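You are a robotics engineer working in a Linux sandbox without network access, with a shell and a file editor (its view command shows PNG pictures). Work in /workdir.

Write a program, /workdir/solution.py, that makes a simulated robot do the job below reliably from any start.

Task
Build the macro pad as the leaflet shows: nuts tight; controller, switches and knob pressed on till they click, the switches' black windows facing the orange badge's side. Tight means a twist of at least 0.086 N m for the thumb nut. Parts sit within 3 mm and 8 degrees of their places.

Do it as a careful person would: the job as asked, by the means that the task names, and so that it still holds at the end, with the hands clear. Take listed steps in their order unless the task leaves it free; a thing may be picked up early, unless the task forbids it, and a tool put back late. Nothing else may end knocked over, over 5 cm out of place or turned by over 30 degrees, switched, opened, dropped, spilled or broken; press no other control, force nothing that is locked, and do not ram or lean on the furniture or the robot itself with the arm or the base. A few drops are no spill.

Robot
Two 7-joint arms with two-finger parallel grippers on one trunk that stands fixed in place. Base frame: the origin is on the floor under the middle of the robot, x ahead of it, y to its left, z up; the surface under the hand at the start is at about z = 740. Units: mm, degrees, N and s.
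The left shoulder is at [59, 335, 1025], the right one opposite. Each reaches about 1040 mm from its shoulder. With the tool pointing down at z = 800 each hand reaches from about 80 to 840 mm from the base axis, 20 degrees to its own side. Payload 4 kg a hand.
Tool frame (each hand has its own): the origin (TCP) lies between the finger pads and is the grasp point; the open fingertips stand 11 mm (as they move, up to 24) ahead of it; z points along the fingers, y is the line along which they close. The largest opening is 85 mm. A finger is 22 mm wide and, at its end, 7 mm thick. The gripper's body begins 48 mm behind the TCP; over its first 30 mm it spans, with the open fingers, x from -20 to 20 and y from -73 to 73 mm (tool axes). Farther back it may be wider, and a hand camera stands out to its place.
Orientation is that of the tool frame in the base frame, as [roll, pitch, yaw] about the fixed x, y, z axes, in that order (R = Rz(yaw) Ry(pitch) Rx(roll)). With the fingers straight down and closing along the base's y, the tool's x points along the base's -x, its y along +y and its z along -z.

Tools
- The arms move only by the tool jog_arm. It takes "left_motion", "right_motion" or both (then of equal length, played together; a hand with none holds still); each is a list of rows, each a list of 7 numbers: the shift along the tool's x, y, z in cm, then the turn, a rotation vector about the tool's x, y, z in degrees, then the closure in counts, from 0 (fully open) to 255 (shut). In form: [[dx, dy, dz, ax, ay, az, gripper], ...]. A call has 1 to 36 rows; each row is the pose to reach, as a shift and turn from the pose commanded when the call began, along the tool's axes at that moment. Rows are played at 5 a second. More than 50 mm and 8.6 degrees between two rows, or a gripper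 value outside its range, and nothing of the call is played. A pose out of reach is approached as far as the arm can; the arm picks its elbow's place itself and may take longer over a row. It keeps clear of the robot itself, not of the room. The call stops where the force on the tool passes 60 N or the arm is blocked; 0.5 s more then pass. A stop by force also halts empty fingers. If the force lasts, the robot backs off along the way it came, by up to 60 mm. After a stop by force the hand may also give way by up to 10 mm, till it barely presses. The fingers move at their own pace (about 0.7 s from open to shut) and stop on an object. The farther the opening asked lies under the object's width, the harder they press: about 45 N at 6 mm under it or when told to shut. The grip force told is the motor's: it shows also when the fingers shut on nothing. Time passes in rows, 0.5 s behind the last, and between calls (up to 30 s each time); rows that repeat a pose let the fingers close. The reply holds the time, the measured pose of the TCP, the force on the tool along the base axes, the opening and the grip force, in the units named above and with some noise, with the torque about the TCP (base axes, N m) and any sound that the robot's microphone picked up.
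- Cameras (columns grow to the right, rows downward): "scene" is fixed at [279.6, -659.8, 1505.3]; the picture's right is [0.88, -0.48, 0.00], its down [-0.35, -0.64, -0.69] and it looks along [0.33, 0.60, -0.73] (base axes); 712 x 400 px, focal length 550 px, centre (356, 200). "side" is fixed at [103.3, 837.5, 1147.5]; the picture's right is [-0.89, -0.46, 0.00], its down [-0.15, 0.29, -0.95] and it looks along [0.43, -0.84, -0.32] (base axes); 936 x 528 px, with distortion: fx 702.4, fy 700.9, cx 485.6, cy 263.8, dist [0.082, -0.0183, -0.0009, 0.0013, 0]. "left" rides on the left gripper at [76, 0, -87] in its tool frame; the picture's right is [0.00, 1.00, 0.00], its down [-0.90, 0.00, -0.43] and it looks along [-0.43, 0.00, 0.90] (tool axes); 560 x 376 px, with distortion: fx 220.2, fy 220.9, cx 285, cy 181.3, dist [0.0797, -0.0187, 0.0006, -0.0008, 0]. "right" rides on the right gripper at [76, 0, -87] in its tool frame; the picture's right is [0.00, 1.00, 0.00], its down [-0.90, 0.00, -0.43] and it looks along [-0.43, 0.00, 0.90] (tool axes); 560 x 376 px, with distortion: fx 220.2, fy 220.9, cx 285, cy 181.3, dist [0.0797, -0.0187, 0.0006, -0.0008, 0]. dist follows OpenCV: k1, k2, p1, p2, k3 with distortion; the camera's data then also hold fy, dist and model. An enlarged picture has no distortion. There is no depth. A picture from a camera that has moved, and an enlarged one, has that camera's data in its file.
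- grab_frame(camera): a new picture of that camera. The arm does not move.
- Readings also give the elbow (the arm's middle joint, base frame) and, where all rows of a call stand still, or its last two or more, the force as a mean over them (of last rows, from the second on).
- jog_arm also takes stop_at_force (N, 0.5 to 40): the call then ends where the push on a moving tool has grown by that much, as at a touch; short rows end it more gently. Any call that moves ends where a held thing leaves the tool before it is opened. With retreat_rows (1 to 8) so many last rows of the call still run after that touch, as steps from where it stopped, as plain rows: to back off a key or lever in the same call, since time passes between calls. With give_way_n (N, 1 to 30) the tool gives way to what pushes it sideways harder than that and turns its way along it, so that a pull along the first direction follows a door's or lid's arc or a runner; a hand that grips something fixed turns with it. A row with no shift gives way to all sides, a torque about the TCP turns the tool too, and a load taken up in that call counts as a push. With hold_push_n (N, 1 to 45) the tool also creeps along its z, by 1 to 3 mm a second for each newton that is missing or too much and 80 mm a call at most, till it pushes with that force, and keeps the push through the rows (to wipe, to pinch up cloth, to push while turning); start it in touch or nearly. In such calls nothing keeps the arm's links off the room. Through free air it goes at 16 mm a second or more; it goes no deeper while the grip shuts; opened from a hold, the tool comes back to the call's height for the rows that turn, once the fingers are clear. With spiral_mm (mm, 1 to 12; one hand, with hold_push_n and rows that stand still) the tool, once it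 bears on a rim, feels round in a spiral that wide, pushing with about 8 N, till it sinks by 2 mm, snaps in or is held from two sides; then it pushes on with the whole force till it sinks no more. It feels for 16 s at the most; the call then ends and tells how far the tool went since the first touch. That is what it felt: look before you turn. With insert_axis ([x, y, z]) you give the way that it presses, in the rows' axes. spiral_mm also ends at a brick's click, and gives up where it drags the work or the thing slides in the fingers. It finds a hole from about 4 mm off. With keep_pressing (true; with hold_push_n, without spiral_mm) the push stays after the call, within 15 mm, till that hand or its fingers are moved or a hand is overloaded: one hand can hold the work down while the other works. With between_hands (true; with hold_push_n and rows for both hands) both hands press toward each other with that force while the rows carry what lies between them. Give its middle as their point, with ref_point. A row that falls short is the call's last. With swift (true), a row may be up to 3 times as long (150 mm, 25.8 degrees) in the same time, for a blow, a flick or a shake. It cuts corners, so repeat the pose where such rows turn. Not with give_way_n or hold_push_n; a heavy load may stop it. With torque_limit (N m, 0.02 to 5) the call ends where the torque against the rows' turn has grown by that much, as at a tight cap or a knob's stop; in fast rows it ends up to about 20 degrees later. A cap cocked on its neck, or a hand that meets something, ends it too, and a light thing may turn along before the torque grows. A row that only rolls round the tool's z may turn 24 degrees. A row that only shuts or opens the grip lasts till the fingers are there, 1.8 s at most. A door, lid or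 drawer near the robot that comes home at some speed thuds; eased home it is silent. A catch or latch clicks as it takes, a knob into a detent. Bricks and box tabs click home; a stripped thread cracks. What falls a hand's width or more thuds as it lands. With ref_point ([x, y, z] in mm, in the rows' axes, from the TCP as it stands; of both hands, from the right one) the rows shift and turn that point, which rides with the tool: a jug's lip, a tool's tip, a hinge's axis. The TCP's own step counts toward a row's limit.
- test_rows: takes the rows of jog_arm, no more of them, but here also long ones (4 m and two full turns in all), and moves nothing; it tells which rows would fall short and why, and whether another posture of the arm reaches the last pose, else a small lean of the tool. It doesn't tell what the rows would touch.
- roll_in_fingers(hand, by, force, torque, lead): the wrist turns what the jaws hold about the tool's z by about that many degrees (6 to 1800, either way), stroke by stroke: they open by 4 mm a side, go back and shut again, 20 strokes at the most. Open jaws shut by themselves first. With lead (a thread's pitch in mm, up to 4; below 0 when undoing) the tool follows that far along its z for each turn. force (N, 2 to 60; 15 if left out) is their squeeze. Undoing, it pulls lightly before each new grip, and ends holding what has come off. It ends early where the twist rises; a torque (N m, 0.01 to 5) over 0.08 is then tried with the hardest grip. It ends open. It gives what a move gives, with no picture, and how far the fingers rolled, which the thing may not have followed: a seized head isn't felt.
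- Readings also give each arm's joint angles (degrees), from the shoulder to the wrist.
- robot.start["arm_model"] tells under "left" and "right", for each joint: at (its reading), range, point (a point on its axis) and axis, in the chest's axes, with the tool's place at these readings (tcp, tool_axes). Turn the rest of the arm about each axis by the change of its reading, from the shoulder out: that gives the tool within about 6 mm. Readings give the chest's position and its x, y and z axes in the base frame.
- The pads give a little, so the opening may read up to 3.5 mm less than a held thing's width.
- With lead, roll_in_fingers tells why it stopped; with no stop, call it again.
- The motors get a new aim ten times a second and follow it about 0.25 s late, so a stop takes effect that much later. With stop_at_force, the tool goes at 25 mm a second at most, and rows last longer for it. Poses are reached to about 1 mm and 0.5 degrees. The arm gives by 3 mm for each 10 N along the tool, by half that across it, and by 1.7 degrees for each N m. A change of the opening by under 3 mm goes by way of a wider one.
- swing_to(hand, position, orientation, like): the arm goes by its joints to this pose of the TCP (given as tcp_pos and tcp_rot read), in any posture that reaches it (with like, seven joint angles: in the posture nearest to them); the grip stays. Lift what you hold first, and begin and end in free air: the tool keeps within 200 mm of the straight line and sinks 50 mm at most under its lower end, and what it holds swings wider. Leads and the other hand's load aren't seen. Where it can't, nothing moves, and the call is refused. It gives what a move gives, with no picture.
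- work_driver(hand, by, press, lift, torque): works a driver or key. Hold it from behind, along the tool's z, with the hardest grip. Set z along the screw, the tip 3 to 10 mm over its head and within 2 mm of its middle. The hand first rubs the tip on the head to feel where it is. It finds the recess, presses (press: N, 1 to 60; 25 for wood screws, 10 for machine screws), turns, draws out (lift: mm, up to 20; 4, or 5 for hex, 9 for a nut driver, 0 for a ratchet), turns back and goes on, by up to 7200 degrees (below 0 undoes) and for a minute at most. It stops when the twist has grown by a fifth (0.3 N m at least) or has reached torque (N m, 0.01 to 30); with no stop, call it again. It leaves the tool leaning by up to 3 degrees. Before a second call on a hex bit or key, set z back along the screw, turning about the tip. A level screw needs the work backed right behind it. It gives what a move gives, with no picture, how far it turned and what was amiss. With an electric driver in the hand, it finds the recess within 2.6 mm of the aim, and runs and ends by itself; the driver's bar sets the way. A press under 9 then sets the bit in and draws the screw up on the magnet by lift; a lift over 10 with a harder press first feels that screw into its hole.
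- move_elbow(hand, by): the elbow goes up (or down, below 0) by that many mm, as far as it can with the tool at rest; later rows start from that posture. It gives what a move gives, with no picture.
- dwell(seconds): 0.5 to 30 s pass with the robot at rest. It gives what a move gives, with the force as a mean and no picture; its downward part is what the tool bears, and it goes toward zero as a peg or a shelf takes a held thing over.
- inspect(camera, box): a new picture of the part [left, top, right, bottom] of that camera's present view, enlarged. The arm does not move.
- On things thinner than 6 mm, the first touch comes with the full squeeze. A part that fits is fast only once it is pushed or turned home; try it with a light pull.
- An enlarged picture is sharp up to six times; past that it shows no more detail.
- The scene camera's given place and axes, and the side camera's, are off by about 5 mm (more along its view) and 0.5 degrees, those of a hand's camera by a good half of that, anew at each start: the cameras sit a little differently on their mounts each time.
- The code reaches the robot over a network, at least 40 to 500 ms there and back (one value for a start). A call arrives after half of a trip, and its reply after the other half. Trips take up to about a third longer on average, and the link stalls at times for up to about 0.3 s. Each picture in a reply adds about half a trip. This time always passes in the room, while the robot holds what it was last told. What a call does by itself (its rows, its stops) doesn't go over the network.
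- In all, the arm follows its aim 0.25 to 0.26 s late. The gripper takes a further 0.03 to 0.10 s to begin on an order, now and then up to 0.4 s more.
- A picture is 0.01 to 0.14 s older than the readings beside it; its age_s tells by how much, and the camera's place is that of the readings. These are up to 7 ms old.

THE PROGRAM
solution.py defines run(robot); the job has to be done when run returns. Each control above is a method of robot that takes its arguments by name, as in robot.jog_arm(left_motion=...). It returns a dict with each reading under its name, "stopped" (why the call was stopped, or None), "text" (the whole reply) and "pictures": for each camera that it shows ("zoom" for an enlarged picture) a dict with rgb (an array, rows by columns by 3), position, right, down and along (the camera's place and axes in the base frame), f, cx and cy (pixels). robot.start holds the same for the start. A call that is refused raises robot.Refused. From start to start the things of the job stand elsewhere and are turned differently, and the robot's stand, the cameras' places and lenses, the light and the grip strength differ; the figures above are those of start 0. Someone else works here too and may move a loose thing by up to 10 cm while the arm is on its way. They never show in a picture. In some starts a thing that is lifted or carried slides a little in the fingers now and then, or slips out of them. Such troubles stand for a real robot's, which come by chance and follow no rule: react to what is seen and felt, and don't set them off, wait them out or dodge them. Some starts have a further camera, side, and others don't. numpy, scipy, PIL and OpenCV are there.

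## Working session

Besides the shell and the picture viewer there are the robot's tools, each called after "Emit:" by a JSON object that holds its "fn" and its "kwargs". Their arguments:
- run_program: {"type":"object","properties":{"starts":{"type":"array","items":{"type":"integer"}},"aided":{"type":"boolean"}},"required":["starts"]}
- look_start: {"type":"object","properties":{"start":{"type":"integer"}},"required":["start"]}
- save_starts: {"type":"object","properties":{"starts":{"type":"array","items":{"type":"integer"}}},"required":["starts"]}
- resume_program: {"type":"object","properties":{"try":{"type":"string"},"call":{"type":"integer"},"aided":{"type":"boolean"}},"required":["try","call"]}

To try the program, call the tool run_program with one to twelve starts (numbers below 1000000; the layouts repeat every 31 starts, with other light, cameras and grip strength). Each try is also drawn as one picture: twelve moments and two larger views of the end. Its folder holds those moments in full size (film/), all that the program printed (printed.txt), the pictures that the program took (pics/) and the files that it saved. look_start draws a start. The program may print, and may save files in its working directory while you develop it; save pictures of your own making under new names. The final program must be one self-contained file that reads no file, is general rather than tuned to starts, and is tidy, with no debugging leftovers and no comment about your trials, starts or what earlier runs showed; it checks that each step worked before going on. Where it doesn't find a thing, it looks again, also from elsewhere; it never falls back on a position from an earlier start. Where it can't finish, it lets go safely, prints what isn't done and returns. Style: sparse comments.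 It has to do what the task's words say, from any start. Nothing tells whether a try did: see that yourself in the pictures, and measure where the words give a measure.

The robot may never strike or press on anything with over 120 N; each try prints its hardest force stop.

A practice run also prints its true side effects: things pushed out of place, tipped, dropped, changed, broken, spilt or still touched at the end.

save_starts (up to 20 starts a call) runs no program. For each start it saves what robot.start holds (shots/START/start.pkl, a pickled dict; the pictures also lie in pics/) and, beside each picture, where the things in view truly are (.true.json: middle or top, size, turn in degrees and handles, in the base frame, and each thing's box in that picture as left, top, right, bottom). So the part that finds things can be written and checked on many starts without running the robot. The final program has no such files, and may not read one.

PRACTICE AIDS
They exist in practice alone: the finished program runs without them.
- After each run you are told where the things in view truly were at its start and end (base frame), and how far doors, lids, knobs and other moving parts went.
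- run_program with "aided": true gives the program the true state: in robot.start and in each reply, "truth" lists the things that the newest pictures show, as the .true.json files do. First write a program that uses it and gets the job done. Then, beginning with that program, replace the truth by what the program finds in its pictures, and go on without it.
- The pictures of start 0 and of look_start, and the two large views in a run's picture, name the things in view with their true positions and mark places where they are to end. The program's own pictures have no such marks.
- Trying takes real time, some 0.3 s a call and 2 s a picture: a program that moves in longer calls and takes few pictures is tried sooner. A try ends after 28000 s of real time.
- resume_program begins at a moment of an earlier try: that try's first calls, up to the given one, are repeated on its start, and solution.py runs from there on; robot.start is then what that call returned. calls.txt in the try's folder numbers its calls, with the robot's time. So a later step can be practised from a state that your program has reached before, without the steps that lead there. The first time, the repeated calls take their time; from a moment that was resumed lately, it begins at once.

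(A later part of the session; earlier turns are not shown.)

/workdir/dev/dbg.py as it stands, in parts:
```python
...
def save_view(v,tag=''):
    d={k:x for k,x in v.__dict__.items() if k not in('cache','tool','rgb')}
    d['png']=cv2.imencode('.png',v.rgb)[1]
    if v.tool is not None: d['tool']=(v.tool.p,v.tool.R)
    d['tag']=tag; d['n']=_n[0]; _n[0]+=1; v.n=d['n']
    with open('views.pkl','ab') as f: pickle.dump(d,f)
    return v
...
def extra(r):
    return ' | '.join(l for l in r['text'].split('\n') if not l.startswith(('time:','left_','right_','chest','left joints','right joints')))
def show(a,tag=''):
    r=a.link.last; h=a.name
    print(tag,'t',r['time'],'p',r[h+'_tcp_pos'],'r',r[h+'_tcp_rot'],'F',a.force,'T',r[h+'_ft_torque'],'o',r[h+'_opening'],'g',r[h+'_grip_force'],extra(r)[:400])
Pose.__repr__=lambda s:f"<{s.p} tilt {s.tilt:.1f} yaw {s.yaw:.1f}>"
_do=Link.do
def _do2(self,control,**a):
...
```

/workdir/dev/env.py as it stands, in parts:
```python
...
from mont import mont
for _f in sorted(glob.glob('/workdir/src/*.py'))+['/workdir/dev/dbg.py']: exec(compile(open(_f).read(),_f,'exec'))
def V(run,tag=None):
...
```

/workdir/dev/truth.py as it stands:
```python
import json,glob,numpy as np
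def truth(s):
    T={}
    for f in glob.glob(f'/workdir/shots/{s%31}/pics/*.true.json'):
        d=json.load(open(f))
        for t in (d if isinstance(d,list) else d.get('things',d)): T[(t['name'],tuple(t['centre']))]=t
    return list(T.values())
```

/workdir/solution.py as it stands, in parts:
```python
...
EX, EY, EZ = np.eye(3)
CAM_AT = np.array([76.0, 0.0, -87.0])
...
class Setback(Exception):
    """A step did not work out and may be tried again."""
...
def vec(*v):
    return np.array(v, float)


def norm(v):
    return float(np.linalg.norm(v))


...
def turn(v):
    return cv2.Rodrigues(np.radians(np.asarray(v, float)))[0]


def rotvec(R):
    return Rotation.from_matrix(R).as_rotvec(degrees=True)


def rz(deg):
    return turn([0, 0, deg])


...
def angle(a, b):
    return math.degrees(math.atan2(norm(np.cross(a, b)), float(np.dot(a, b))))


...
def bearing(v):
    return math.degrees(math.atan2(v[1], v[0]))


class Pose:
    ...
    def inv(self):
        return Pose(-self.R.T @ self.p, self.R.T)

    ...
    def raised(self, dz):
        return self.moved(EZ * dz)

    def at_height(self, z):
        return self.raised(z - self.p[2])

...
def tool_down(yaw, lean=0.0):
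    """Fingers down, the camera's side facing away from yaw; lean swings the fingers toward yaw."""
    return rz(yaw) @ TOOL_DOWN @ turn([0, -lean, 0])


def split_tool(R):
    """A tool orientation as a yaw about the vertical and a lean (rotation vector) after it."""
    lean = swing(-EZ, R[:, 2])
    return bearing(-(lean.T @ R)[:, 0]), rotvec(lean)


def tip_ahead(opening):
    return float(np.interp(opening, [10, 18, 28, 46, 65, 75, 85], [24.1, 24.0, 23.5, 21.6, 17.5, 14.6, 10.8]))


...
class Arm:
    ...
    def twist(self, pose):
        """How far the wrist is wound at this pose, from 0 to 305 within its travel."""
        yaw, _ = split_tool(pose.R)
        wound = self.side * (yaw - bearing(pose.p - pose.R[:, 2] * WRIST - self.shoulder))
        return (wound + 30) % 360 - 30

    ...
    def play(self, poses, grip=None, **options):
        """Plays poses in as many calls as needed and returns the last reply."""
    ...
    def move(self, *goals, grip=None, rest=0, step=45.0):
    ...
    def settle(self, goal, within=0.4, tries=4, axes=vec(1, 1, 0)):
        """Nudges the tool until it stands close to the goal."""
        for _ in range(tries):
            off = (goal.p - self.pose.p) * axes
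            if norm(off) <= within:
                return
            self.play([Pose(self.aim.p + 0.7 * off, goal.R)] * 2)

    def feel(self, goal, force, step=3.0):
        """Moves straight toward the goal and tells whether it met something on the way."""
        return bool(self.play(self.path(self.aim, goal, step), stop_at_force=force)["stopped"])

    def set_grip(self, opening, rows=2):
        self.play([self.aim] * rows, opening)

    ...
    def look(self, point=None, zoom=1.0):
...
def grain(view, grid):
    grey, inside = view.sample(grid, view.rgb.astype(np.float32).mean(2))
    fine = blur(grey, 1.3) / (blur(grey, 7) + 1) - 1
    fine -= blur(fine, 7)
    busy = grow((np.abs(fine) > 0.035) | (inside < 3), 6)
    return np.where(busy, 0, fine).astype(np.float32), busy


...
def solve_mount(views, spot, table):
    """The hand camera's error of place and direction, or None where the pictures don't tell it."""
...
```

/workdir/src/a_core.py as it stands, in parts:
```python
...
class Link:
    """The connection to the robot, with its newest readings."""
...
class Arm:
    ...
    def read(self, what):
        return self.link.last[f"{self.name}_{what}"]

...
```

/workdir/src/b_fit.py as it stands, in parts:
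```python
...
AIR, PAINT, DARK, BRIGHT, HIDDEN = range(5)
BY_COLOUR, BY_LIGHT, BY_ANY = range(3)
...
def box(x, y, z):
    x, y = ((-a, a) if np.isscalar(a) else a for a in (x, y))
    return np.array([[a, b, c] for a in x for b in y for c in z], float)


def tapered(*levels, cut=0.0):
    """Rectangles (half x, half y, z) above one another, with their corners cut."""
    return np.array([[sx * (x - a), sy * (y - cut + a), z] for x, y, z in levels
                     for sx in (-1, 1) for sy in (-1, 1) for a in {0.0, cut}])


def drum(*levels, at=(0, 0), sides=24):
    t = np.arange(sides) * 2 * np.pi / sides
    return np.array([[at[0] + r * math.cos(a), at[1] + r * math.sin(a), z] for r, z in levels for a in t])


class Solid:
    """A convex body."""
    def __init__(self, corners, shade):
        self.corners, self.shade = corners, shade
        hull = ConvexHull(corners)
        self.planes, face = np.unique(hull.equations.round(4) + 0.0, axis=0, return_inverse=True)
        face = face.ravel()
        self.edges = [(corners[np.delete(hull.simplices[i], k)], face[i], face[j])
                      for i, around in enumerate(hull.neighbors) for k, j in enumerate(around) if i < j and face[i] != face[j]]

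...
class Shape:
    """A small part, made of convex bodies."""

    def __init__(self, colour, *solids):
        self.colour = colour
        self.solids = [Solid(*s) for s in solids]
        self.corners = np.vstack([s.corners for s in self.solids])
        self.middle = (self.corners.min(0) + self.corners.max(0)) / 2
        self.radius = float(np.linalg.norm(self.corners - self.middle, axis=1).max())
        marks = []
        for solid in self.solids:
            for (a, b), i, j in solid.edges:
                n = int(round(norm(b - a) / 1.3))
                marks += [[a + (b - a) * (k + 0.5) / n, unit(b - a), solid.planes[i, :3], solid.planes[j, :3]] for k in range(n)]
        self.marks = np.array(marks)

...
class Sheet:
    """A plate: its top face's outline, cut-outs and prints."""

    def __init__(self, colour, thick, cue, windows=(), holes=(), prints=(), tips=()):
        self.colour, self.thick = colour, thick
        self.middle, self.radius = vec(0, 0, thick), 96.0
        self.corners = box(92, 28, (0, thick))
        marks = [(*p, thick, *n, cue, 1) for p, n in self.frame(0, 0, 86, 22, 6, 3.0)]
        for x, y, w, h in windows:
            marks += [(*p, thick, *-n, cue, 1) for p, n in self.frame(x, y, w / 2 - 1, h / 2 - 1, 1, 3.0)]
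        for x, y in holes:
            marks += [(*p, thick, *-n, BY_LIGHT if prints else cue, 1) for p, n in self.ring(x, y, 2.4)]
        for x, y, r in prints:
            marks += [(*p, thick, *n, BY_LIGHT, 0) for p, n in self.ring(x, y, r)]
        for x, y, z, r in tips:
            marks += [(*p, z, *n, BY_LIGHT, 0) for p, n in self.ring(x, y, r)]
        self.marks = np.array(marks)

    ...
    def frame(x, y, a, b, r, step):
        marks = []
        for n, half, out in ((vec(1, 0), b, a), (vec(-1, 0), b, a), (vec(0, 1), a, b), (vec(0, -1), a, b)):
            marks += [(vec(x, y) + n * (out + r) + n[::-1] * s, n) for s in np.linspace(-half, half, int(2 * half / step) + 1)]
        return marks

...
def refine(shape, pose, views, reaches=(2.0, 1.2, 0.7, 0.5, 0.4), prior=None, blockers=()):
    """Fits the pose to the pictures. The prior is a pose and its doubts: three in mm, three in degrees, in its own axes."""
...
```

```bash
cd /workdir
cat > src/c_parts.py <<'EOF'


# ---------------------------------------------------------------- the kit, in the frame of the steel base

STUDS = [(-82, 19), (-82, -19), (82, 15), (82, -15)]
STUD_TOP = 28.0
PITCH = 19.05
KEYS = [((col - 2) * PITCH, row * PITCH / 2) for row in (1, -1) for col in range(5)]
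GREEN_KEYS = [KEYS[5], KEYS[4]]
CONTROLLER_WINDOW = (-61, 6.8, 21.4, 36.4)
SHAFT_WINDOW = (61, 0, 14.6, 14.6)
DECK = 19.6

BASE = Sheet("steel base", None, 0.0, 8.0, BY_ANY, tips=[(x, y, STUD_TOP, 1.08) for x, y in STUDS], bevel=0.3)
PLATES = [
    Sheet("bottom frame", "orange", 8.0, 5.0, BY_COLOUR, [(0, 0, 142, 40)], STUDS),
    Sheet("circuit board", "board", 13.0, 1.6, BY_COLOUR, (), STUDS, [(x, y, 4.2) for x, y in STUDS]),
    Sheet("spacer frame", None, 14.6, 3.5, BY_LIGHT, [(0, 0, 96, 39), CONTROLLER_WINDOW, SHAFT_WINDOW], STUDS),
    Sheet("switch plate", "blue", 18.1, 1.5, BY_COLOUR, [(x, y, 14.4, 14.4) for x, y in KEYS] + [CONTROLLER_WINDOW, SHAFT_WINDOW], STUDS),
]


def switch_shape(colour):
    """The origin is under the flange; the window is on the -y side."""
    return Shape(
        f"{colour} switch", colour,
        (box(7.8, 7.8, (0, 0.8)), DARK),
        (tapered((7.3, 7.3, 0.8), (5.8, 4.9, 6.2), cut=0.6), PAINT),
        (tapered((6.95, 6.95, 0), (6.95, 6.95, -2.1), (6.1, 6.1, -5.2), cut=0.3), DARK),
        (drum((1.95, -5.2), (1.95, -7.0), (1.2, -8.25), sides=8), DARK),
        (box(2.9, (-6.5, -5.0), (1.8, 5.2)), DARK),
        (tapered((2.0, 2.0, 6.2), (2.0, 2.0, 9.8), cut=1.35), PAINT))


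YELLOW, GREEN = switch_shape("yellow"), switch_shape("green")
NUT = Shape("thumb nut", "brass", (drum((8.0, 3.0), (8.0, 10.1), (7.6, 10.5)), PAINT), (drum((4.8, 0), (4.8, 3.0)), PAINT))
KNOB = Shape("knob", "red", (drum((8.8, 0), (8.8, 15.3), (8.55, 16.0)), PAINT))
CONTROLLER = Shape(
    "controller", None,
    (box(9, 16.5, (6.2, 7.8)), DARK),
    *[(box((s * 6.35, s * 8.9), (-16.1, 14.3), (3.9, 6.2)), DARK) for s in (-1, 1)],
    *[(box((s * 7.2, s * 8.05), (-15.2, 13.6), (0, 3.9)), HIDDEN) for s in (-1, 1)],
    (box(4.45, (10, 17.4), (7.8, 11)), HIDDEN),
    *[(box(half, span, (7.8, 7.84)), BRIGHT) for half, span in ((2.4, (1.6, 6.4)), (2.8, (-6.3, 0.8)), (4.8, (-9.1, -6.8)), (4, (-11.6, -9.1)))])
EOF
python3 - <<'EOF'
import re
s=open('/workdir/src/b_fit.py').read()
s=s.replace('''    def __init__(self, colour, *solids):
        self.colour = colour
''','''    def __init__(self, name, colour, *solids):
        self.name, self.colour = name, colour
''')
s=s.replace('''    def __init__(self, colour, thick, cue, windows=(), holes=(), prints=(), tips=()):
        self.colour, self.thick = colour, thick
''','''    def __init__(self, name, colour, seat, thick, cue, windows=(), holes=(), prints=(), tips=(), bevel=0.0):
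        self.name, self.colour, self.seat, self.thick = name, colour, seat, thick
''')
s=s.replace('''        self.corners = box(92, 28, (0, thick))
''','''        self.corners = box(92, 28, (0, thick))
        self.solids = [Solid(self.corners, HIDDEN)]
''')
s=s.replace("self.frame(0, 0, 86, 22, 6, 3.0)","self.frame(0, 0, 86, 22, 6 - bevel, 3.0)")
open('/workdir/src/b_fit.py','w').write(s)
EOF
cat > dev/dbg_extra.txt <<'EOF'
EOF
rm dev/dbg_extra.txt
python3 - <<'EOF'
s=open('/workdir/dev/dbg.py').read()
s=s[:s.index('_do=Link.do')]+'''
_calls=[0]; _link=[None]
def note(*a):
    t=_link[0].last['time'] if _link[0] else 0
    print(f'[{_calls[0]} {t:.0f}s]',*[round(x,2) if isinstance(x,float) else x for x in a],flush=True)
_do=Link.do
def _do2(self,control,**a):
    _link[0]=self
    _calls[0]+=1
    r=_do(self,control,**a)
    if 'short by' in r['text'] or 'out of reach' in r['text']: note('   SHORT',extra(r)[:300])
    elif r.get('sound') or r.get('sounds') or 'sound' in r['text'] or 'heard' in r['text']: note('   SOUND',extra(r)[:200])
    return r
Link.do=_do2
_look=Arm.look
def _look2(self,*a,**k):
    v=_look(self,*a,**k); save_view(v,sys._getframe(1).f_code.co_name+'<'+sys._getframe(2).f_code.co_name); return v
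import sys
Arm.look=_look2
'''
open('/workdir/dev/dbg.py','w').write(s)
EOF
cat runs/010_start0/calls.txt | head -12; head -c 600 runs/006_start0/printed.txt
```

```text
1 1.8 s jog_arm
2 3.8 s jog_arm
3 5.2 s jog_arm
4 7.1 s jog_arm
5 8.4 s jog_arm
6 9.9 s jog_arm
7 10.3 s inspect
8 12.4 s jog_arm
9 12.8 s inspect
10 15.2 s jog_arm
11 15.6 s inspect
12 19.5 s jog_arm
```

```bash
cd /workdir; cat > src/e_hands.py <<'EOF'


# ---------------------------------------------------------------- moving about the table

class Hands:
    """Both arms over the table: only one is out at a time."""

    def __init__(self, robot):
        self.link = Link(robot)
        self.arms = [Arm(self.link, "left"), Arm(self.link, "right")]
        self.table = 740.0
        self.out = set(self.arms)

    def park(self, arm):
        goal = Pose(arm.shoulder + vec(300, 110 * arm.side, 0), tool_down(20 * arm.side)).at_height(self.table + 190)
        if arm.aim.p[2] < self.table + 120:
            arm.move(arm.aim.at_height(self.table + 95))
        arm.move(goal)
        self.out.discard(arm)

    def use(self, arm):
        for other in self.out - {arm}:
            self.park(other)
        self.out = {arm}

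    def allows(self, arm, pose, spare=0.0):
        return arm.reaches(pose, spare)

    def over(self, pose):
        return pose.at_height(max(pose.p[2], self.table + 88))

    def effort(self, arm, pose, start=None):
        start = start or arm.aim
        return max(norm(pose.p - start.p) / 45, abs(arm.twist(pose) - arm.twist(start)) / 8) / 5

    def travel(self, arm, goal, grip=None, rest=0):
        self.use(arm)
        way = [goal]
        if norm((goal.p - arm.aim.p)[:2]) > 8 or norm(rotvec(goal.R @ arm.aim.R.T)) > 10:
            way = [self.over(arm.aim), self.over(goal), goal]
            way = [q for q, before in zip(way, [arm.aim] + way) if q is goal or norm(q.p - before.p) > 0.5 or norm(q.R - before.R) > 0.01]
        arm.move(*way, grip=grip, rest=rest)

    def viewpoint(self, arm, point, yaws=None, slant=0.0, depth=70.0):
        """A pose from which the camera sees the point at about that angle off the vertical."""
        best = None
        for yaw in yaws if yaws is not None else [split_tool(arm.aim.R)[0] + 20 * k for k in range(18)]:
            for lean in (0, 10, 20, 32):
                for x in (76, 50, 25, 0, -25):
                    R = tool_down(yaw, lean)
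                    pose = Pose(point - R @ vec(x, 0, depth + lean), R)
                    seen = lean + math.degrees(math.atan2(CAM_AT[0] - x, depth + lean - CAM_AT[2]))
                    cost = abs(seen - slant) / 6 + self.effort(arm, pose) + lean / 20
                    if (best is None or cost < best[0]) and self.allows(arm, pose, 3) and arm.reaches(self.over(pose)):
                        best = cost, pose
        if best is None:
            raise Setback(f"the {arm.name} camera cannot get a view of {point.round()}")
        return best[1]

    def peek(self, arm, point, zoom, **how):
        self.travel(arm, self.viewpoint(arm, point, **how), grip=85, rest=2)
        return arm.look(point, zoom)

    def calibrate(self, arm, spot):
        """Touches the table at a bare spot, then works out how the camera sits from the table's grain."""
        ahead = bearing(spot - arm.shoulder)
        self.travel(arm, Pose(spot + EZ * 36, tool_down(ahead + arm.side * 10)), grip=0)
        if not arm.feel(arm.aim.raised(-24), 3):
            raise Setback("the table is not where it should be")
        self.table = arm.pose.p[2] - tip_ahead(0)
        spot = vec(*spot[:2], self.table)
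        arm.move(arm.aim.raised(50))
        views = []
        for yaw, lean, at in [(10, 0, (0, 0, 70)), (10, 0, (85, 35, 70)), (10, 18, (10, 0, 85)),
                              (100, 0, (30, -35, 70)), (190, 0, (0, 0, 70)), (190, 0, (80, 0, 120))]:
            R = tool_down(ahead + arm.side * yaw, lean)
            arm.move(Pose(spot - R @ at, R), grip=85, rest=2)
            views.append(arm.look(spot, 2))
        mount = solve_mount(views, spot, self.table)
        note("table", self.table, "mount", mount)
        if mount is None:
            raise Setback("the table's grain did not show the camera's place")
        arm.mount = mount
EOF
cat > src/f_job.py <<'EOF'


# ---------------------------------------------------------------- the job

def flipped(pose):
    return pose @ Pose((0, 0, 0), rz(180))


def lean_of(pose):
    return angle(pose.R[:, 2], -EZ)


class Job(Hands):
    def __init__(self, robot):
        super().__init__(robot)
        self.pad = None

    def measure_sheet(self, arm, sheet, guess, doubt, both_ways=True):
        ends = sorted((guess((x, 0, sheet.thick)) for x in (-52, 52)), key=lambda p: norm(p - arm.aim.p))
        views = [self.peek(arm, end, 2.6, depth=72) for end in ends]
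        reaches = (6, 4, 2.5, 1.5, 0.8, 0.5) if doubt[0] > 3 else (2, 1.2, 0.7, 0.5)
        pose, score = refine(sheet, guess, views, reaches, (guess, doubt))
        if both_ways:
            other, rival = refine(sheet, flipped(pose), views, (1.2, 0.7, 0.5), (flipped(guess), doubt))
            note("flip", score, rival)
            if rival > score:
                pose, score = other, rival
        note(sheet.name, pose, score)
        return pose, score

    def grip_sheet(self, arm, sheet, pose, way):
        tip = tip_ahead(55)
        tool = pose @ Pose((0, 0, tip - 1.8), tool_down(way))
        floor = self.table + tip - 0.3
        self.travel(arm, tool.raised(22), grip=65)
        arm.settle(tool, 1.0, 2)
        if arm.feel(tool.at_height(max(tool.p[2], floor)), 5, 4):
            raise Setback(f"the fingers met something beside the {sheet.name}")
        arm.set_grip(44, 3)
        show(arm, 'gripped')
        if not 51 < arm.opening < 58:
            raise Setback(f"the fingers did not get the {sheet.name}")
        return arm.pose.inv() @ pose

    def check_held(self, arm, shape, held, doubt, zoom):
        guess = arm.pose @ held
        view = arm.look(guess(shape.middle) if zoom > 2 else arm.pose((35, 0, 18)), zoom)
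        pose, score = refine(shape, guess, [view], (3, 2, 1.2, 0.7, 0.5), (guess, doubt))
        note("held", guess.inv() @ pose, score)
        return arm.pose.inv() @ pose, score, view

    def align(self, arm, goal, within=0.4, arm_length=82.0, tries=5):
        for _ in range(tries):
            now = arm.pose
            off, spin = (goal.p - now.p) * vec(1, 1, 0), rotvec(goal.R @ now.R.T)
            note("align", off, spin)
            if norm(off) + abs(spin[2]) * arm_length / 57.3 <= within:
                return
            arm.play([Pose(arm.aim.p + 0.7 * off, turn(0.7 * spin) @ arm.aim.R)] * 2)

    def lay_plate(self, arm, sheet, guess):
        pose, score = self.measure_sheet(arm, sheet, guess, (9, 9, 3, 5, 5, 9))
        seat = self.pad.raised(sheet.seat)
        options = []
        for way in (0, 180):
            pick, place = (p @ Pose((0, 0, 18), tool_down(way)) for p in (pose, seat))
            if all(self.allows(arm, q) for q in (pick, place, self.over(pick), self.over(place))):
                options.append((self.effort(arm, pick) + self.effort(arm, place, pick), way))
        held = self.grip_sheet(arm, sheet, pose, min(options)[1])
        arm.move(arm.aim.raised(12), step=6)
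        high = self.pad.raised(STUD_TOP + 4)
        self.travel(arm, high @ held.inv(), rest=2)
        held, score, view = self.check_held(arm, sheet, held, (4, 1, 2, 1, 3, 1.5), 1.5)
        self.align(arm, high @ held.inv(), 0.5)
        depth = (arm.pose @ held).p[2] - seat.p[2] - 2.5
        met = arm.feel(arm.aim.raised(-depth), 4, 2.5)
        show(arm, 'lowered')
        note("met", met, self.pad.inv() @ arm.pose @ held)
        arm.set_grip(64, 3)
        show(arm, 'opened')
        arm.move(arm.aim.raised(40))
        pose, score = self.measure_sheet(arm, sheet, seat, (2, 2, 3, 3, 3, 2), False)
        note("result", seat.inv() @ pose)
EOF
cat > dev/e1.py <<'EOF'
def truth_of(robot,name):
    return [t for t in robot.start['truth'] if t['name']==name]
def tpose(t): return Pose([*t['centre'][:2],t['foot_top_z'][0]],rz(t['yaw']))
def bare(robot,arm):
    T=robot.start['truth']; best=None
    for x in (410,440,470):
        for y in range(0,260,20):
            p=vec(x,y*arm.side,740)
            d=min(norm(np.maximum(np.abs(tpose(t).inv()(p))[:2]-vec(*t['size'][:2])/2,0)) for t in T)
            if best is None or d>best[0]: best=d,p
    return best[1]
def run(robot):
    job=Job(robot); L,R=job.arms
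    job.calibrate(L,bare(robot,L))
    job.pad,s=job.measure_sheet(L,BASE,tpose(truth_of(robot,'steel base')[0]).at_height(job.table),(9,9,.05,.02,.02,9))
    for sheet,nm in zip(PLATES,('bottom frame','pad circuit board','spacer frame','switch plate')):
        job.lay_plate(L,sheet,tpose(truth_of(robot,nm)[0]))
    job.park(L)
    note('done',job.pad.p,job.pad.yaw)
EOF
cat > dev/mk.sh <<'EOF'
#!/bin/bash
cd /workdir; cat src/*.py dev/dbg.py "$@" > solution.py; python3 -m pyflakes solution.py 2>/dev/null | head; python3 -c "import ast;ast.parse(open('/workdir/solution.py').read())"
EOF
dev/mk.sh dev/e1.py; cd dev; python3 -c "
from truth import *
for s in (0,15,14,10):
  print(s,[(t['name'],t['centre'],t['yaw']) for t in truth(s) if t['size'][0]>100])"
```

```text
0 [('steel base', [543.0, 10.0, 754.0], -90.0), ('bottom frame', [635.0, 303.0, 754.0], -78.0), ('pad circuit board', [552.0, 285.0, 762.0], -78.0), ('spacer frame', [469.0, 267.0, 754.0], -78.0), ('switch plate', [718.0, 320.0, 753.0], -78.0)]
15 [('steel base', [543.0, -2.0, 754.0], -85.0), ('bottom frame', [602.0, 245.0, 754.0], -87.0), ('pad circuit board', [360.0, 125.0, 750.0], 101.0), ('spacer frame', [432.0, 237.0, 754.0], -87.0), ('switch plate', [687.0, 250.0, 753.0], -87.0)]
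14 [('steel base', [403.0, 146.0, 754.0], -176.0), ('bottom frame', [580.0, 377.0, 754.0], -70.0), ('pad circuit board', [594.0, 40.0, 750.0], -5.0), ('spacer frame', [419.0, 320.0, 754.0], -70.0), ('switch plate', [660.0, 406.0, 753.0], -70.0)]
10 [('steel base', [507.0, 39.0, 754.0], -132.0), ('bottom frame', [592.0, 294.0, 754.0], -78.0), ('pad circuit board', [508.0, 277.0, 762.0], -78.0), ('spacer frame', [425.0, 260.0, 754.0], -78.0), ('switch plate', [675.0, 311.0, 753.0], -78.0)]
```

Emit:
{"fn": "run_program", "kwargs": {"starts": [0,15,10,14], "aided": true}}

```text
start 0: the program ran to its end; ended at 199 s after 110 calls; force stops 0; side effects: none; picture: runs/011_start0/film.png
truly, at the start (base frame, mm): steel base middle [543.0, 10.0, 754.0], turned -90.0 degrees; bottom frame middle [635.0, 303.0, 754.0], turned -78.0 degrees; pad circuit board middle [552.0, 285.0, 762.0], turned -78.0 degrees; spacer frame middle [469.0, 267.0, 754.0], turned -78.0 degrees; switch plate middle [718.0, 320.0, 753.0], turned -78.0 degrees; thumb nut middle [451.0, 21.0, 745.0], turned 120.0 degrees; thumb nut middle [390.0, -246.0, 745.0], turned 106.0 degrees; thumb nut middle [669.0, -313.0, 750.0], turned -146.0 degrees; thumb nut middle [344.0, -45.0, 745.0], turned 126.0 degrees; plug-in controller middle [626.0, -178.0, 750.0], turned 85.0 degrees; pad switch middle [630.0, -39.0, 747.0], turned -107.0 degrees; pad switch middle [640.0, 101.0, 747.0], turned -43.0 degrees; pad switch middle [706.0, -302.0, 751.0], turned 165.0 degrees; pad switch middle [537.0, -279.0, 755.0], turned 64.0 degrees; pad switch middle [476.0, -29.0, 747.0], turned 90.0 degrees; pad switch middle [670.0, -357.0, 747.0], turned 162.0 degrees
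truly, at the end (base frame, mm): steel base middle [543.0, 10.0, 754.0], turned -90.0 degrees; bottom frame middle [542.0, 10.0, 752.0], turned -90.0 degrees; pad circuit board middle [543.0, 10.0, 765.0], turned -90.0 degrees; spacer frame middle [542.0, 10.0, 758.0], turned -90.0 degrees; switch plate middle [544.0, 10.0, 761.0], turned -90.0 degrees; thumb nut middle [451.0, 21.0, 745.0], turned 120.0 degrees; thumb nut middle [390.0, -246.0, 745.0], turned 106.0 degrees; thumb nut middle [669.0, -313.0, 750.0], turned -146.0 degrees; thumb nut middle [344.0, -45.0, 745.0], turned 126.0 degrees; plug-in controller middle [626.0, -178.0, 750.0], turned 85.0 degrees; pad switch middle [630.0, -39.0, 747.0], turned -107.0 degrees; pad switch middle [640.0, 101.0, 747.0], turned -43.0 degrees; pad switch middle [706.0, -302.0, 751.0], turned 165.0 degrees; pad switch middle [537.0, -279.0, 755.0], turned 64.0 degrees; pad switch middle [476.0, -29.0, 747.0], turned 90.0 degrees; pad switch middle [670.0, -357.0, 747.0], turned 162.0 degrees
 [179.9, 0.3, -89.8] F [-0.9 -0.9  3.1] T [-0.07, 0.1, -0.05] o 56.1 g 44.5 
[58 107s] met False <[-0.13  0.17 17.21] tilt 0.2 yaw -0.1>
opened t 108.3 p [543.5, 10.7, 772.6] r [-179.9, 0.7, -89.8] F [-0.22 -0.27  0.44] T [0.0, 0.01, 0.04] o 64.5 g 0.1 
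[64 116s] circuit board <[543.59  10.23 754.96] tilt 0.1 yaw -90.0> 0.89
[64 116s] result <[-0.37  0.21  2.16] tilt 0.1 yaw -0.2>
[68 123s] flip 0.96 0.74
[68 123s] spacer frame <[468.9  267.63 751.55] tilt 0.2 yaw -78.1> 0.96
gripped t 132.5 p [469.1, 267.4, 769.5] r [-180.0, 0.1, -78.0] F [0.06 0.   0.35] T [-0.01, 0.01, -0.02] o 55.7 g 45.0 
[75 137s] held <[0.28 0.18 0.95] tilt 0.2 yaw 0.1> 0.93
[75 137s] align [ 0.26 -0.33 -0.  ] [-0.41 -0.07 -0.12]
[76 139s] align [ 0.46  0.07 -0.  ] [-0.01 -0.07 -0.12]
[77 140s] align [-0.14  0.47 -0.  ] [-0.01 -0.07 -0.12]
[78 142s] align [-0.84 -0.43 -0.  ] [-0.01 -0.07 -0.12]
[79 143s] align [-0.24  0.57 -0.  ] [-0.01 -0.07 -0.12]
lowered t 147.0 p [543.2, 10.0, 776.0] r [-179.9, -0.2, -90.1] F [-0.1 -0.5  0.6] T [-0.01, -0.02, 0.01] o 55.7 g 44.5 stopped in row 7 (left hand): the force on the tool changed by as much as was asked; the commanded pose now lies on the row's line, as far along as the tool got
[81 147s] met True <[-0.03 -0.12 19.19] tilt 0.1 yaw -0.3>
opened t 148.7 p [542.9, 10.2, 775.9] r [-179.9, -0.2, -90.1] F [ 0.06 -0.07  0.15] T [0.02, 0.01, -0.04] o 64.7 g 0.0 
[87 156s] spacer frame <[542.62  10.23 756.7 ] tilt 0.4 yaw -90.1> 0.91
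[87 156s] result <[-0.37 -0.77  2.29] tilt 0.4 yaw -0.3>
[91 163s] flip 0.93 0.78
[91 163s] switch plate <[718.4  320.   751.93] tilt 0.2 yaw -78.0> 0.93
gripped t 172.9 p [718.1, 320.2, 770.3] r [180.0, 0.2, -78.1] F [ 0.06 -0.05 -0.03] T [-0.03, 0.01, -0.03] o 55.8 g 44.9 
[98 178s] held <[-0.02 -0.19  0.26] tilt 0.2 yaw 0.1> 0.93
[98 178s] align [-0.55 -1.17 -0.  ] [ 0.13 -0.2  -0.02]
[99 180s] align [ 0.55  0.63 -0.  ] [ 0.13 -0.2  -0.02]
[100 181s] align [-0.85  0.13 -0.  ] [-0.37 -0.   -0.02]
[101 183s] align [-0.25  0.33 -0.  ] [ 0.33  0.3  -0.02]
lowered t 184.6 p [543.3, 10.1, 779.5] r [-179.6, -0.2, -89.9] F [-0.1  1.   1.8] T [0.03, 0.07, -0.06] o 55.8 g 45.1 
[102 185s] met False <[ 0.13  0.11 21.6 ] tilt 0.4 yaw 0.0>
opened t 186.3 p [543.2, 10.1, 778.6] r [-179.7, -0.2, -89.9] F [-0.09  0.21  0.24] T [0.0, -0.03, 0.01] o 64.3 g 0.1 
[108 193s] switch plate <[543.57   9.54 760.14] tilt 0.5 yaw -89.9> 0.86
[108 193s] result <[0.33 0.18 2.24] tilt 0.5 yaw -0.1>
[110 198s] done [543.38   9.86 739.8 ] -89.8

start 15: the program crashed; ended at 61 s after 44 calls; force stops 0; side effects: none; picture: runs/011_start15/film.png
truly, at the start (base frame, mm): steel base middle [543.0, -2.0, 754.0], turned -85.0 degrees; bottom frame middle [602.0, 245.0, 754.0], turned -87.0 degrees; pad circuit board middle [360.0, 125.0, 750.0], turned 101.0 degrees; spacer frame middle [432.0, 237.0, 754.0], turned -87.0 degrees; switch plate middle [687.0, 250.0, 753.0], turned -87.0 degrees; thumb nut middle [437.0, 14.0, 745.0], turned 32.0 degrees; thumb nut middle [663.0, -95.0, 745.0], turned 100.0 degrees; thumb nut middle [721.0, -135.0, 749.0], turned 128.0 degrees; thumb nut middle [750.0, -356.0, 745.0], turned 99.0 degrees; plug-in controller middle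 [441.0, 84.0, 746.0], turned -111.0 degrees; pad switch middle [619.0, -89.0, 747.0], turned 149.0 degrees; pad switch middle [463.0, -179.0, 747.0], turned -60.0 degrees; pad switch middle [378.0, -41.0, 747.0], turned -126.0 degrees; pad switch middle [611.0, -17.0, 747.0], turned 67.0 degrees; pad switch middle [501.0, -257.0, 755.0], turned -117.0 degrees; pad switch middle [447.0, -245.0, 747.0], turned 141.0 degrees
truly, at the end (base frame, mm): steel base middle [543.0, -2.0, 754.0], turned -85.0 degrees; bottom frame middle [543.0, -2.0, 752.0], turned -85.0 degrees; pad circuit board middle [360.0, 125.0, 750.0], turned 101.0 degrees; spacer frame middle [432.0, 237.0, 754.0], turned -87.0 degrees; switch plate middle [687.0, 250.0, 753.0], turned -87.0 degrees; thumb nut middle [437.0, 14.0, 745.0], turned 32.0 degrees; thumb nut middle [663.0, -95.0, 745.0], turned 100.0 degrees; thumb nut middle [721.0, -135.0, 749.0], turned 128.0 degrees; thumb nut middle [750.0, -356.0, 745.0], turned 99.0 degrees; plug-in controller middle [441.0, 84.0, 746.0], turned -111.0 degrees; pad switch middle [619.0, -89.0, 747.0], turned 149.0 degrees; pad switch middle [463.0, -179.0, 747.0], turned -60.0 degrees; pad switch middle [378.0, -41.0, 747.0], turned -126.0 degrees; pad switch middle [611.0, -17.0, 747.0], turned 67.0 degrees; pad switch middle [501.0, -257.0, 755.0], turned -117.0 degrees; pad switch middle [447.0, -245.0, 747.0], turned 141.0 degrees
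[16 20s] table 739.7 mount [-0.2  -0.09  4.87 -0.06 -0.09  0.08]
[20 27s] flip 0.97 0.73
[20 27s] steel base <[543.35  -1.87 739.7 ] tilt 0.0 yaw -85.2> 0.97
[24 33s] flip 0.9 0.76
[24 33s] bottom frame <[601.59 245.22 751.17] tilt 0.2 yaw -87.2> 0.9
gripped t 41.7 p [601.8, 246.1, 769.4] r [179.9, 0.1, -87.1] F [-0.36  0.12  0.09] T [0.0, -0.02, 0.0] o 55.8 g 27.0 
[32 45s] held <[0.13 0.22 0.58] tilt 0.5 yaw 0.2> 0.94
[32 45s] align [ 0.93  2.24 -0.  ] [-0.23  0.2  -0.1 ]
[33 47s] align [-0.27 -0.16 -0.  ] [-0.38 -0.31 -0.09]
lowered t 48.3 p [544.1, -0.0, 785.2] r [179.8, 0.1, -85.1] F [ 0.1 -2.1  1.1] T [-0.03, 0.0, 0.01] o 55.8 g 26.1 stopped in row 5 (left hand): the force on the tool changed by as much as was asked; the commanded pose now lies on the row's line, as far along as the tool got
[34 48s] met True <[-0.81  0.85 27.85] tilt 0.5 yaw 0.1>
opened t 49.6 p [543.9, 1.1, 785.4] r [179.9, 0.1, -85.1] F [-0.09 -0.16  0.31] T [0.03, 0.0, 0.0] o 63.8 g 0.1 
[40 55s] bottom frame <[543.31  -1.45 749.45] tilt 0.2 yaw -84.8> 0.97
[40 55s] result <[-0.42 -0.    1.75] tilt 0.2 yaw 0.3>
[44 61s] flip 0.96 0.59
[44 61s] circuit board <[359.82 125.02 739.67] tilt 0.5 yaw 101.0> 0.96
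Traceback (most recent call last):
  File "solution.py", line 958, in run
    job.lay_plate(L,sheet,tpose(truth_of(robot,nm)[0]))
    ~~~~~~~~~~~~~^^^^^^^^^^^^^^^^^^^^^^^^^^^^^^^^^^^^^^
  File "solution.py", line 882, in lay_plate
    held = self.grip_sheet(arm, sheet, pose, min(options)[1])
                                             ~~~^^^^^^^^^
ValueError: min() iterable argument is empty

start 10: the program ran to its end; ended at 173 s after 112 calls; force stops 0; side effects: none; picture: runs/011_start10/film.png
truly, at the start (base frame, mm): steel base middle [507.0, 39.0, 754.0], turned -132.0 degrees; bottom frame middle [592.0, 294.0, 754.0], turned -78.0 degrees; pad circuit board middle [508.0, 277.0, 762.0], turned -78.0 degrees; spacer frame middle [425.0, 260.0, 754.0], turned -78.0 degrees; switch plate middle [675.0, 311.0, 753.0], turned -78.0 degrees; thumb nut middle [630.0, 45.0, 745.0], turned 119.0 degrees; thumb nut middle [707.0, 115.0, 745.0], turned 159.0 degrees; thumb nut middle [593.0, -282.0, 745.0], turned -82.0 degrees; thumb nut middle [658.0, -38.0, 745.0], turned 100.0 degrees; plug-in controller middle [661.0, 114.0, 746.0], turned 161.0 degrees; pad switch middle [431.0, -193.0, 747.0], turned 74.0 degrees; pad switch middle [739.0, -251.0, 751.0], turned -6.0 degrees; pad switch middle [655.0, -88.0, 749.0], turned -136.0 degrees; pad switch middle [762.0, -130.0, 748.0], turned -5.0 degrees; pad switch middle [528.0, -91.0, 747.0], turned -115.0 degrees; pad switch middle [489.0, -81.0, 747.0], turned 173.0 degrees
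truly, at the end (base frame, mm): steel base middle [507.0, 39.0, 754.0], turned -132.0 degrees; bottom frame middle [507.0, 39.0, 752.0], turned -132.0 degrees; pad circuit board middle [507.0, 38.0, 765.0], turned -132.0 degrees; spacer frame middle [507.0, 39.0, 758.0], turned -132.0 degrees; switch plate middle [507.0, 38.0, 761.0], turned -132.0 degrees; thumb nut middle [630.0, 45.0, 745.0], turned 119.0 degrees; thumb nut middle [707.0, 115.0, 745.0], turned 159.0 degrees; thumb nut middle [593.0, -282.0, 745.0], turned -82.0 degrees; thumb nut middle [658.0, -38.0, 745.0], turned 100.0 degrees; plug-in controller middle [661.0, 114.0, 746.0], turned 161.0 degrees; pad switch middle [431.0, -193.0, 747.0], turned 74.0 degrees; pad switch middle [739.0, -251.0, 751.0], turned -6.0 degrees; pad switch middle [655.0, -88.0, 749.0], turned -136.0 degrees; pad switch middle [762.0, -130.0, 748.0], turned -5.0 degrees; pad switch middle [528.0, -91.0, 747.0], turned -115.0 degrees; pad switch middle [489.0, -81.0, 747.0], turned 173.0 degrees
] [-0.12  0.05  0.18]
[59 90s] align [ 0.04 -0.09  0.  ] [-0.12  0.05 -0.32]
lowered t 93.6 p [507.1, 37.8, 774.6] r [179.7, -0.2, 47.9] F [1.5 3.3 1.2] T [0.08, 0.03, -0.08] o 56.1 g 41.9 
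[61 94s] met False <[ 0.58  0.42 16.89] tilt 0.2 yaw -0.1>
opened t 95.2 p [506.2, 37.6, 773.4] r [180.0, 0.2, 47.9] F [0.28 0.27 0.23] T [-0.04, 0.01, -0.01] o 64.5 g 0.1 
[67 102s] circuit board <[507.24  38.22 754.03] tilt 0.3 yaw -132.2> 0.92
[67 102s] result <[0.38 0.32 1.33] tilt 0.3 yaw -0.1>
[71 108s] flip 0.92 0.73
[71 108s] spacer frame <[425.18 259.52 752.53] tilt 0.6 yaw -78.4> 0.92
gripped t 114.4 p [427.1, 258.3, 770.6] r [-179.4, 0.2, 101.7] F [-0.08  0.05  0.45] T [0.03, -0.05, 0.03] o 56.0 g 41.9 
[78 119s] held <[-0.06  1.38 -0.11] tilt 0.2 yaw 0.1> 0.92
[78 119s] align [-0.66  1.9  -0.  ] [ 0.31  0.12 -0.1 ]
[79 120s] align [-0.96  0.3  -0.  ] [ 0.1   0.03 -0.1 ]
[80 122s] align [-0.26 -1.   -0.  ] [ 0.1   0.03 -0.1 ]
[81 123s] align [-0.56  0.1   0.  ] [-0.25 -0.05  0.2 ]
[82 124s] align [-0.46  0.1   0.  ] [-0.11 -0.05  0.2 ]
lowered t 126.9 p [506.4, 37.5, 776.1] r [-179.8, 0.1, 47.7] F [-0.3 -0.8  1.6] T [-0.08, -0.02, 0.01] o 56.0 g 41.8 
[84 127s] met False <[-0.2   0.05 18.2 ] tilt 0.0 yaw -0.2>
opened t 128.7 p [505.9, 37.8, 774.9] r [-179.8, 0.1, 47.9] F [-0.17 -0.24  0.43] T [0.0, 0.0, -0.04] o 63.8 g 0.0 
[90 135s] spacer frame <[507.05  39.18 756.73] tilt 0.4 yaw -132.3> 0.94
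[90 135s] result <[-0.2  -0.47  2.43] tilt 0.4 yaw -0.1>
[94 141s] flip 0.64 0.51
[94 141s] switch plate <[674.83 311.12 751.1 ] tilt 0.9 yaw -78.4> 0.64
gripped t 148.7 p [674.8, 311.4, 769.3] r [179.2, -0.4, 101.7] F [-0.04  0.07  0.09] T [0.0, -0.01, -0.01] o 55.9 g 41.5 
[101 153s] held <[-0.06  0.17  0.32] tilt 0.4 yaw 0.0> 0.7
[101 153s] align [ 0.23 -4.82 -0.  ] [ 0.23 -0.31  0.01]
[102 155s] align [ 0.03 -0.22 -0.  ] [ 0.23 -0.31  0.01]
lowered t 156.5 p [507.3, 37.9, 784.2] r [-179.9, -0.2, 47.9] F [-1.9  2.  -1.1] T [0.02, -0.03, -0.07] o 55.9 g 42.0 stopped in row 5 (left hand): the force on the tool changed by as much as was asked; the commanded pose now lies on the row's line, as far along as the tool got
[103 156s] met True <[ 0.86  0.44 26.63] tilt 0.4 yaw -0.0>
opened t 158.1 p [507.6, 36.8, 784.6] r [-179.9, -0.2, 47.9] F [-0.28  0.47 -0.11] T [0.03, 0.0, -0.01] o 64.4 g 0.1 
[109 164s] switch plate <[506.81  38.44 758.81] tilt 0.6 yaw -132.1> 0.42
[109 164s] result <[ 0.5  -0.15  1.01] tilt 0.6 yaw 0.0>
[112 173s] done [507.26  38.71 739.7 ] -132.12

start 14: the program crashed; ended at 44 s after 29 calls; force stops 0; side effects: none; picture: runs/011_start14/film.png
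truly, at the start (base frame, mm): steel base middle [403.0, 146.0, 754.0], turned -176.0 degrees; bottom frame middle [580.0, 377.0, 754.0], turned -70.0 degrees; pad circuit board middle [594.0, 40.0, 750.0], turned -5.0 degrees; spacer frame middle [419.0, 320.0, 754.0], turned -70.0 degrees; switch plate middle [660.0, 406.0, 753.0], turned -70.0 degrees; thumb nut middle [756.0, 262.0, 745.0], turned 178.0 degrees; thumb nut middle [704.0, 4.0, 745.0], turned 119.0 degrees; thumb nut middle [556.0, 174.0, 745.0], turned 2.0 degrees; thumb nut middle [455.0, 26.0, 745.0], turned -40.0 degrees; plug-in controller middle [656.0, -98.0, 750.0], turned 0.0 degrees; pad switch middle [745.0, -7.0, 747.0], turned -26.0 degrees; pad switch middle [697.0, 183.0, 747.0], turned -86.0 degrees; pad switch middle [715.0, -191.0, 751.0], turned -36.0 degrees; pad switch middle [595.0, -105.0, 748.0], turned 95.0 degrees; pad switch middle [582.0, 239.0, 747.0], turned 5.0 degrees; pad switch middle [442.0, -54.0, 747.0], turned 58.0 degrees
truly, at the end (base frame, mm): steel base middle [403.0, 146.0, 754.0], turned -176.0 degrees; bottom frame middle [484.0, 254.0, 756.0], turned -127.0 degrees; pad circuit board middle [594.0, 40.0, 750.0], turned -5.0 degrees; spacer frame middle [420.0, 320.0, 754.0], turned -71.0 degrees; switch plate middle [660.0, 406.0, 753.0], turned -70.0 degrees; thumb nut middle [756.0, 262.0, 745.0], turned 178.0 degrees; thumb nut middle [704.0, 4.0, 745.0], turned 119.0 degrees; thumb nut middle [556.0, 174.0, 745.0], turned 2.0 degrees; thumb nut middle [455.0, 26.0, 745.0], turned -40.0 degrees; plug-in controller middle [656.0, -98.0, 750.0], turned 0.0 degrees; pad switch middle [745.0, -7.0, 747.0], turned -26.0 degrees; pad switch middle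 [697.0, 183.0, 747.0], turned -86.0 degrees; pad switch middle [715.0, -191.0, 751.0], turned -36.0 degrees; pad switch middle [595.0, -105.0, 748.0], turned 95.0 degrees; pad switch middle [582.0, 239.0, 747.0], turned 5.0 degrees; pad switch middle [442.0, -54.0, 747.0], turned 58.0 degrees
[16 21s] table 739.9 mount [ 1.16 -1.36  1.95  0.17  0.08 -0.09]
[20 29s] flip 0.86 0.71
[20 29s] steel base <[402.46 146.22 739.9 ] tilt 0.0 yaw -175.9> 0.86
[24 34s] flip 0.92 0.75
[24 34s] bottom frame <[579.42 377.04 750.98] tilt 0.2 yaw -70.2> 0.92
gripped t 40.4 p [579.3, 377.3, 768.5] r [179.9, 0.0, 109.9] F [ 0.06 -0.08  0.51] T [0.02, -0.02, 0.05] o 55.9 g 40.7 
Traceback (most recent call last):
  File "solution.py", line 958, in run
    job.lay_plate(L,sheet,tpose(truth_of(robot,nm)[0]))
    ~~~~~~~~~~~~~^^^^^^^^^^^^^^^^^^^^^^^^^^^^^^^^^^^^^^
  File "solution.py", line 885, in lay_plate
    self.travel(arm, high @ held.inv(), rest=2)
    ~~~~~~~~~~~^^^^^^^^^^^^^^^^^^^^^^^^^^^^^^^^
  File "solution.py", line 772, in travel
    arm.move(*way, grip=grip, rest=rest)
    ~~~~~~~~^^^^^^^^^^^^^^^^^^^^^^^^^^^^
  File "solution.py", line 321, in move
    raise Setback(f"the {self.name} hand did not get there: {reply['stopped'] or 'out of reach'}")
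<run_path>.Setback: the left hand did not get there: stopped in row 12 (left hand): the held thing left the tool; the commanded pose is now the measured one
```

```bash
cd /workdir; head -42 runs/011_start0/printed.txt | cut -c1-200; echo; head -24 runs/011_start10/printed.txt | cut -c1-200
```

```text
[16 26s] table 739.8 mount [-0.64  1.44  4.58 -0.16 -0.15  0.  ]
[20 35s] flip 0.95 0.73
[20 35s] steel base <[543.38   9.86 739.8 ] tilt 0.0 yaw -89.8> 0.95
[24 43s] flip 0.93 0.79
[24 43s] bottom frame <[635.15 302.4  751.65] tilt 0.2 yaw -78.1> 0.93
gripped t 52.1 p [635.5, 302.7, 770.8] r [179.9, 0.4, -78.0] F [-0.1   0.11  0.29] T [0.03, 0.0, -0.03] o 56.2 g 44.6 
[30 57s] held <[0.05 0.37 0.3 ] tilt 0.1 yaw 0.1> 0.94
[30 57s] align [-0.5   0.71 -0.  ] [0.07 0.16 0.09]
[31 59s] align [-0.5   0.71 -0.  ] [0.07 0.06 0.09]
[32 60s] align [-0.2  -0.79 -0.  ] [0.07 0.16 0.09]
[33 62s] align [ 0.3   0.21 -0.  ] [-0.23 -0.34 -0.41]
[34 63s] align [ 0.3   0.11 -0.  ] [0.07 0.16 0.09]
lowered t 65.8 p [542.9, 9.4, 769.3] r [-179.8, 0.1, -89.9] F [ 1.3 -0.5  1.2] T [0.02, -0.05, 0.03] o 56.2 g 45.2 
[35 66s] met False <[ 0.83 -0.42 10.65] tilt 0.3 yaw -0.1>
opened t 67.5 p [541.9, 9.9, 768.7] r [-179.8, 0.1, -89.9] F [0.39 0.07 0.25] T [0.05, -0.03, 0.0] o 63.6 g 0.0 
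[41 75s] bottom frame <[542.5    9.89 749.49] tilt 0.2 yaw -90.1> 0.95
[41 75s] result <[-0.02 -0.88  1.69] tilt 0.2 yaw -0.3>
[45 83s] flip 0.92 0.61
[45 83s] circuit board <[552.04 285.06 752.22] tilt 0.3 yaw -78.0> 0.92
gripped t 92.2 p [552.8, 285.3, 770.2] r [179.8, 0.2, -77.8] F [ 0.06 -0.01  0.21] T [0.03, 0.0, 0.02] o 56.1 g 44.5 
[52 97s] held <[0.36 0.82 0.5 ] tilt 0.4 yaw 0.1> 0.93
[52 97s] align [-0.22  0.92 -0.  ] [ 0.35  0.15 -0.16]
[53 99s] align [-0.92 -0.28  0.  ] [ 0.35  0.05 -0.16]
[54 100s] align [ 0.68  0.62 -0.  ] [-0.25 -0.16  0.33]
[55 102s] align [-0.12 -0.48 -0.  ] [ 0.15  0.04 -0.06]
[56 103s] align [ 0.28 -0.38 -0.  ] [ 0.05 -0.06  0.03]
lowered t 106.6 p [543.5, 10.4, 774.5] r [179.9, 0.3, -89.8] F [-0.9 -0.9  3.1] T [-0.07, 0.1, -0.05] o 56.1 g 44.5 
[58 107s] met False <[-0.13  0.17 17.21] tilt 0.2 yaw -0.1>
opened t 108.3 p [543.5, 10.7, 772.6] r [-179.9, 0.7, -89.8] F [-0.22 -0.27  0.44] T [0.0, 0.01, 0.04] o 64.5 g 0.1 
[64 116s] circuit board <[543.59  10.23 754.96] tilt 0.1 yaw -90.0> 0.89
[64 116s] result <[-0.37  0.21  2.16] tilt 0.1 yaw -0.2>
[68 123s] flip 0.96 0.74
[68 123s] spacer frame <[468.9  267.63 751.55] tilt 0.2 yaw -78.1> 0.96
gripped t 132.5 p [469.1, 267.4, 769.5] r [-180.0, 0.1, -78.0] F [0.06 0.   0.35] T [-0.01, 0.01, -0.02] o 55.7 g 45.0 
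[75 137s] held <[0.28 0.18 0.95] tilt 0.2 yaw 0.1> 0.93
[75 137s] align [ 0.26 -0.33 -0.  ] [-0.41 -0.07 -0.12]
[76 139s] align [ 0.46  0.07 -0.  ] [-0.01 -0.07 -0.12]
[77 140s] align [-0.14  0.47 -0.  ] [-0.01 -0.07 -0.12]
[78 142s] align [-0.84 -0.43 -0.  ] [-0.01 -0.07 -0.12]
[79 143s] align [-0.24  0.57 -0.  ] [-0.01 -0.07 -0.12]
lowered t 147.0 p [543.2, 10.0, 776.0] r [-179.9, -0.2, -90.1] F [-0.1 -0.5  0.6] T [-0.01, -0.02, 0.01] o 55.7 g 44.5 stopped in row 7 (left hand): the force on the tool changed by as much as was ask
[81 147s] met True <[-0.03 -0.12 19.19] tilt 0.1 yaw -0.3>

[16 23s] table 739.7 mount [-0.85 -0.87 -1.65 -0.44 -0.18 -0.04]
[20 32s] flip 0.96 0.7
[20 32s] steel base <[507.26  38.71 739.7 ] tilt 0.0 yaw -132.1> 0.96
[24 38s] flip 0.87 0.69
[24 38s] bottom frame <[591.41 293.97 751.95] tilt 0.4 yaw -78.3> 0.87
gripped t 45.3 p [590.8, 293.8, 770.7] r [179.5, 0.0, 101.7] F [0.06 0.14 0.42] T [-0.04, 0.02, 0.01] o 56.0 g 42.0 
[31 50s] held <[ 0.03 -0.6   0.03] tilt 0.4 yaw 0.0> 0.98
[31 50s] align [0.16 4.7  0.  ] [ 0.17 -0.26 -0.33]
[32 51s] align [0.56 0.2  0.  ] [ 0.17 -0.26  0.17]
[33 52s] align [-0.04 -0.9   0.  ] [0.07 0.23 0.28]
[34 54s] align [ 0.26 -0.5   0.  ] [-0.48  0.06 -0.33]
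[35 55s] align [ 0.26 -0.7   0.  ] [ 0.17 -0.26  0.17]
lowered t 58.4 p [507.7, 39.1, 769.6] r [179.7, 0.0, 47.9] F [-0.8 -2.5 -0.4] T [-0.04, 0.01, -0.09] o 56.0 g 41.5 
[37 58s] met False <[-0.6   0.03 11.17] tilt 0.2 yaw 0.0>
opened t 60.3 p [508.2, 40.4, 770.0] r [179.7, 0.0, 47.9] F [-0.26 -0.31 -0.17] T [-0.04, -0.02, 0.03] o 63.5 g 0.0 
[43 66s] bottom frame <[507.45  39.26 750.33] tilt 0.4 yaw -132.3> 0.97
[43 66s] result <[-0.54 -0.23  2.63] tilt 0.4 yaw -0.2>
[47 73s] flip 0.93 0.57
[47 73s] circuit board <[508.41 276.81 751.43] tilt 0.6 yaw -78.4> 0.93
gripped t 81.0 p [507.6, 276.8, 769.3] r [179.4, -0.3, 101.7] F [0.14 0.03 0.28] T [-0.02, 0.0, 0.04] o 56.1 g 42.5 
[55 85s] held <[-0.38 -0.78 -0.14] tilt 0.1 yaw -0.0> 0.97
[55 85s] align [ 1.14 -2.09  0.  ] [ 0.11 -0.15 -0.12]
[56 87s] align [-0.56 -0.39  0.  ] [ 0.11 -0.15 -0.12]
[57 88s] align [-0.06  0.61  0.  ] [-0.33  0.11  0.28]
```

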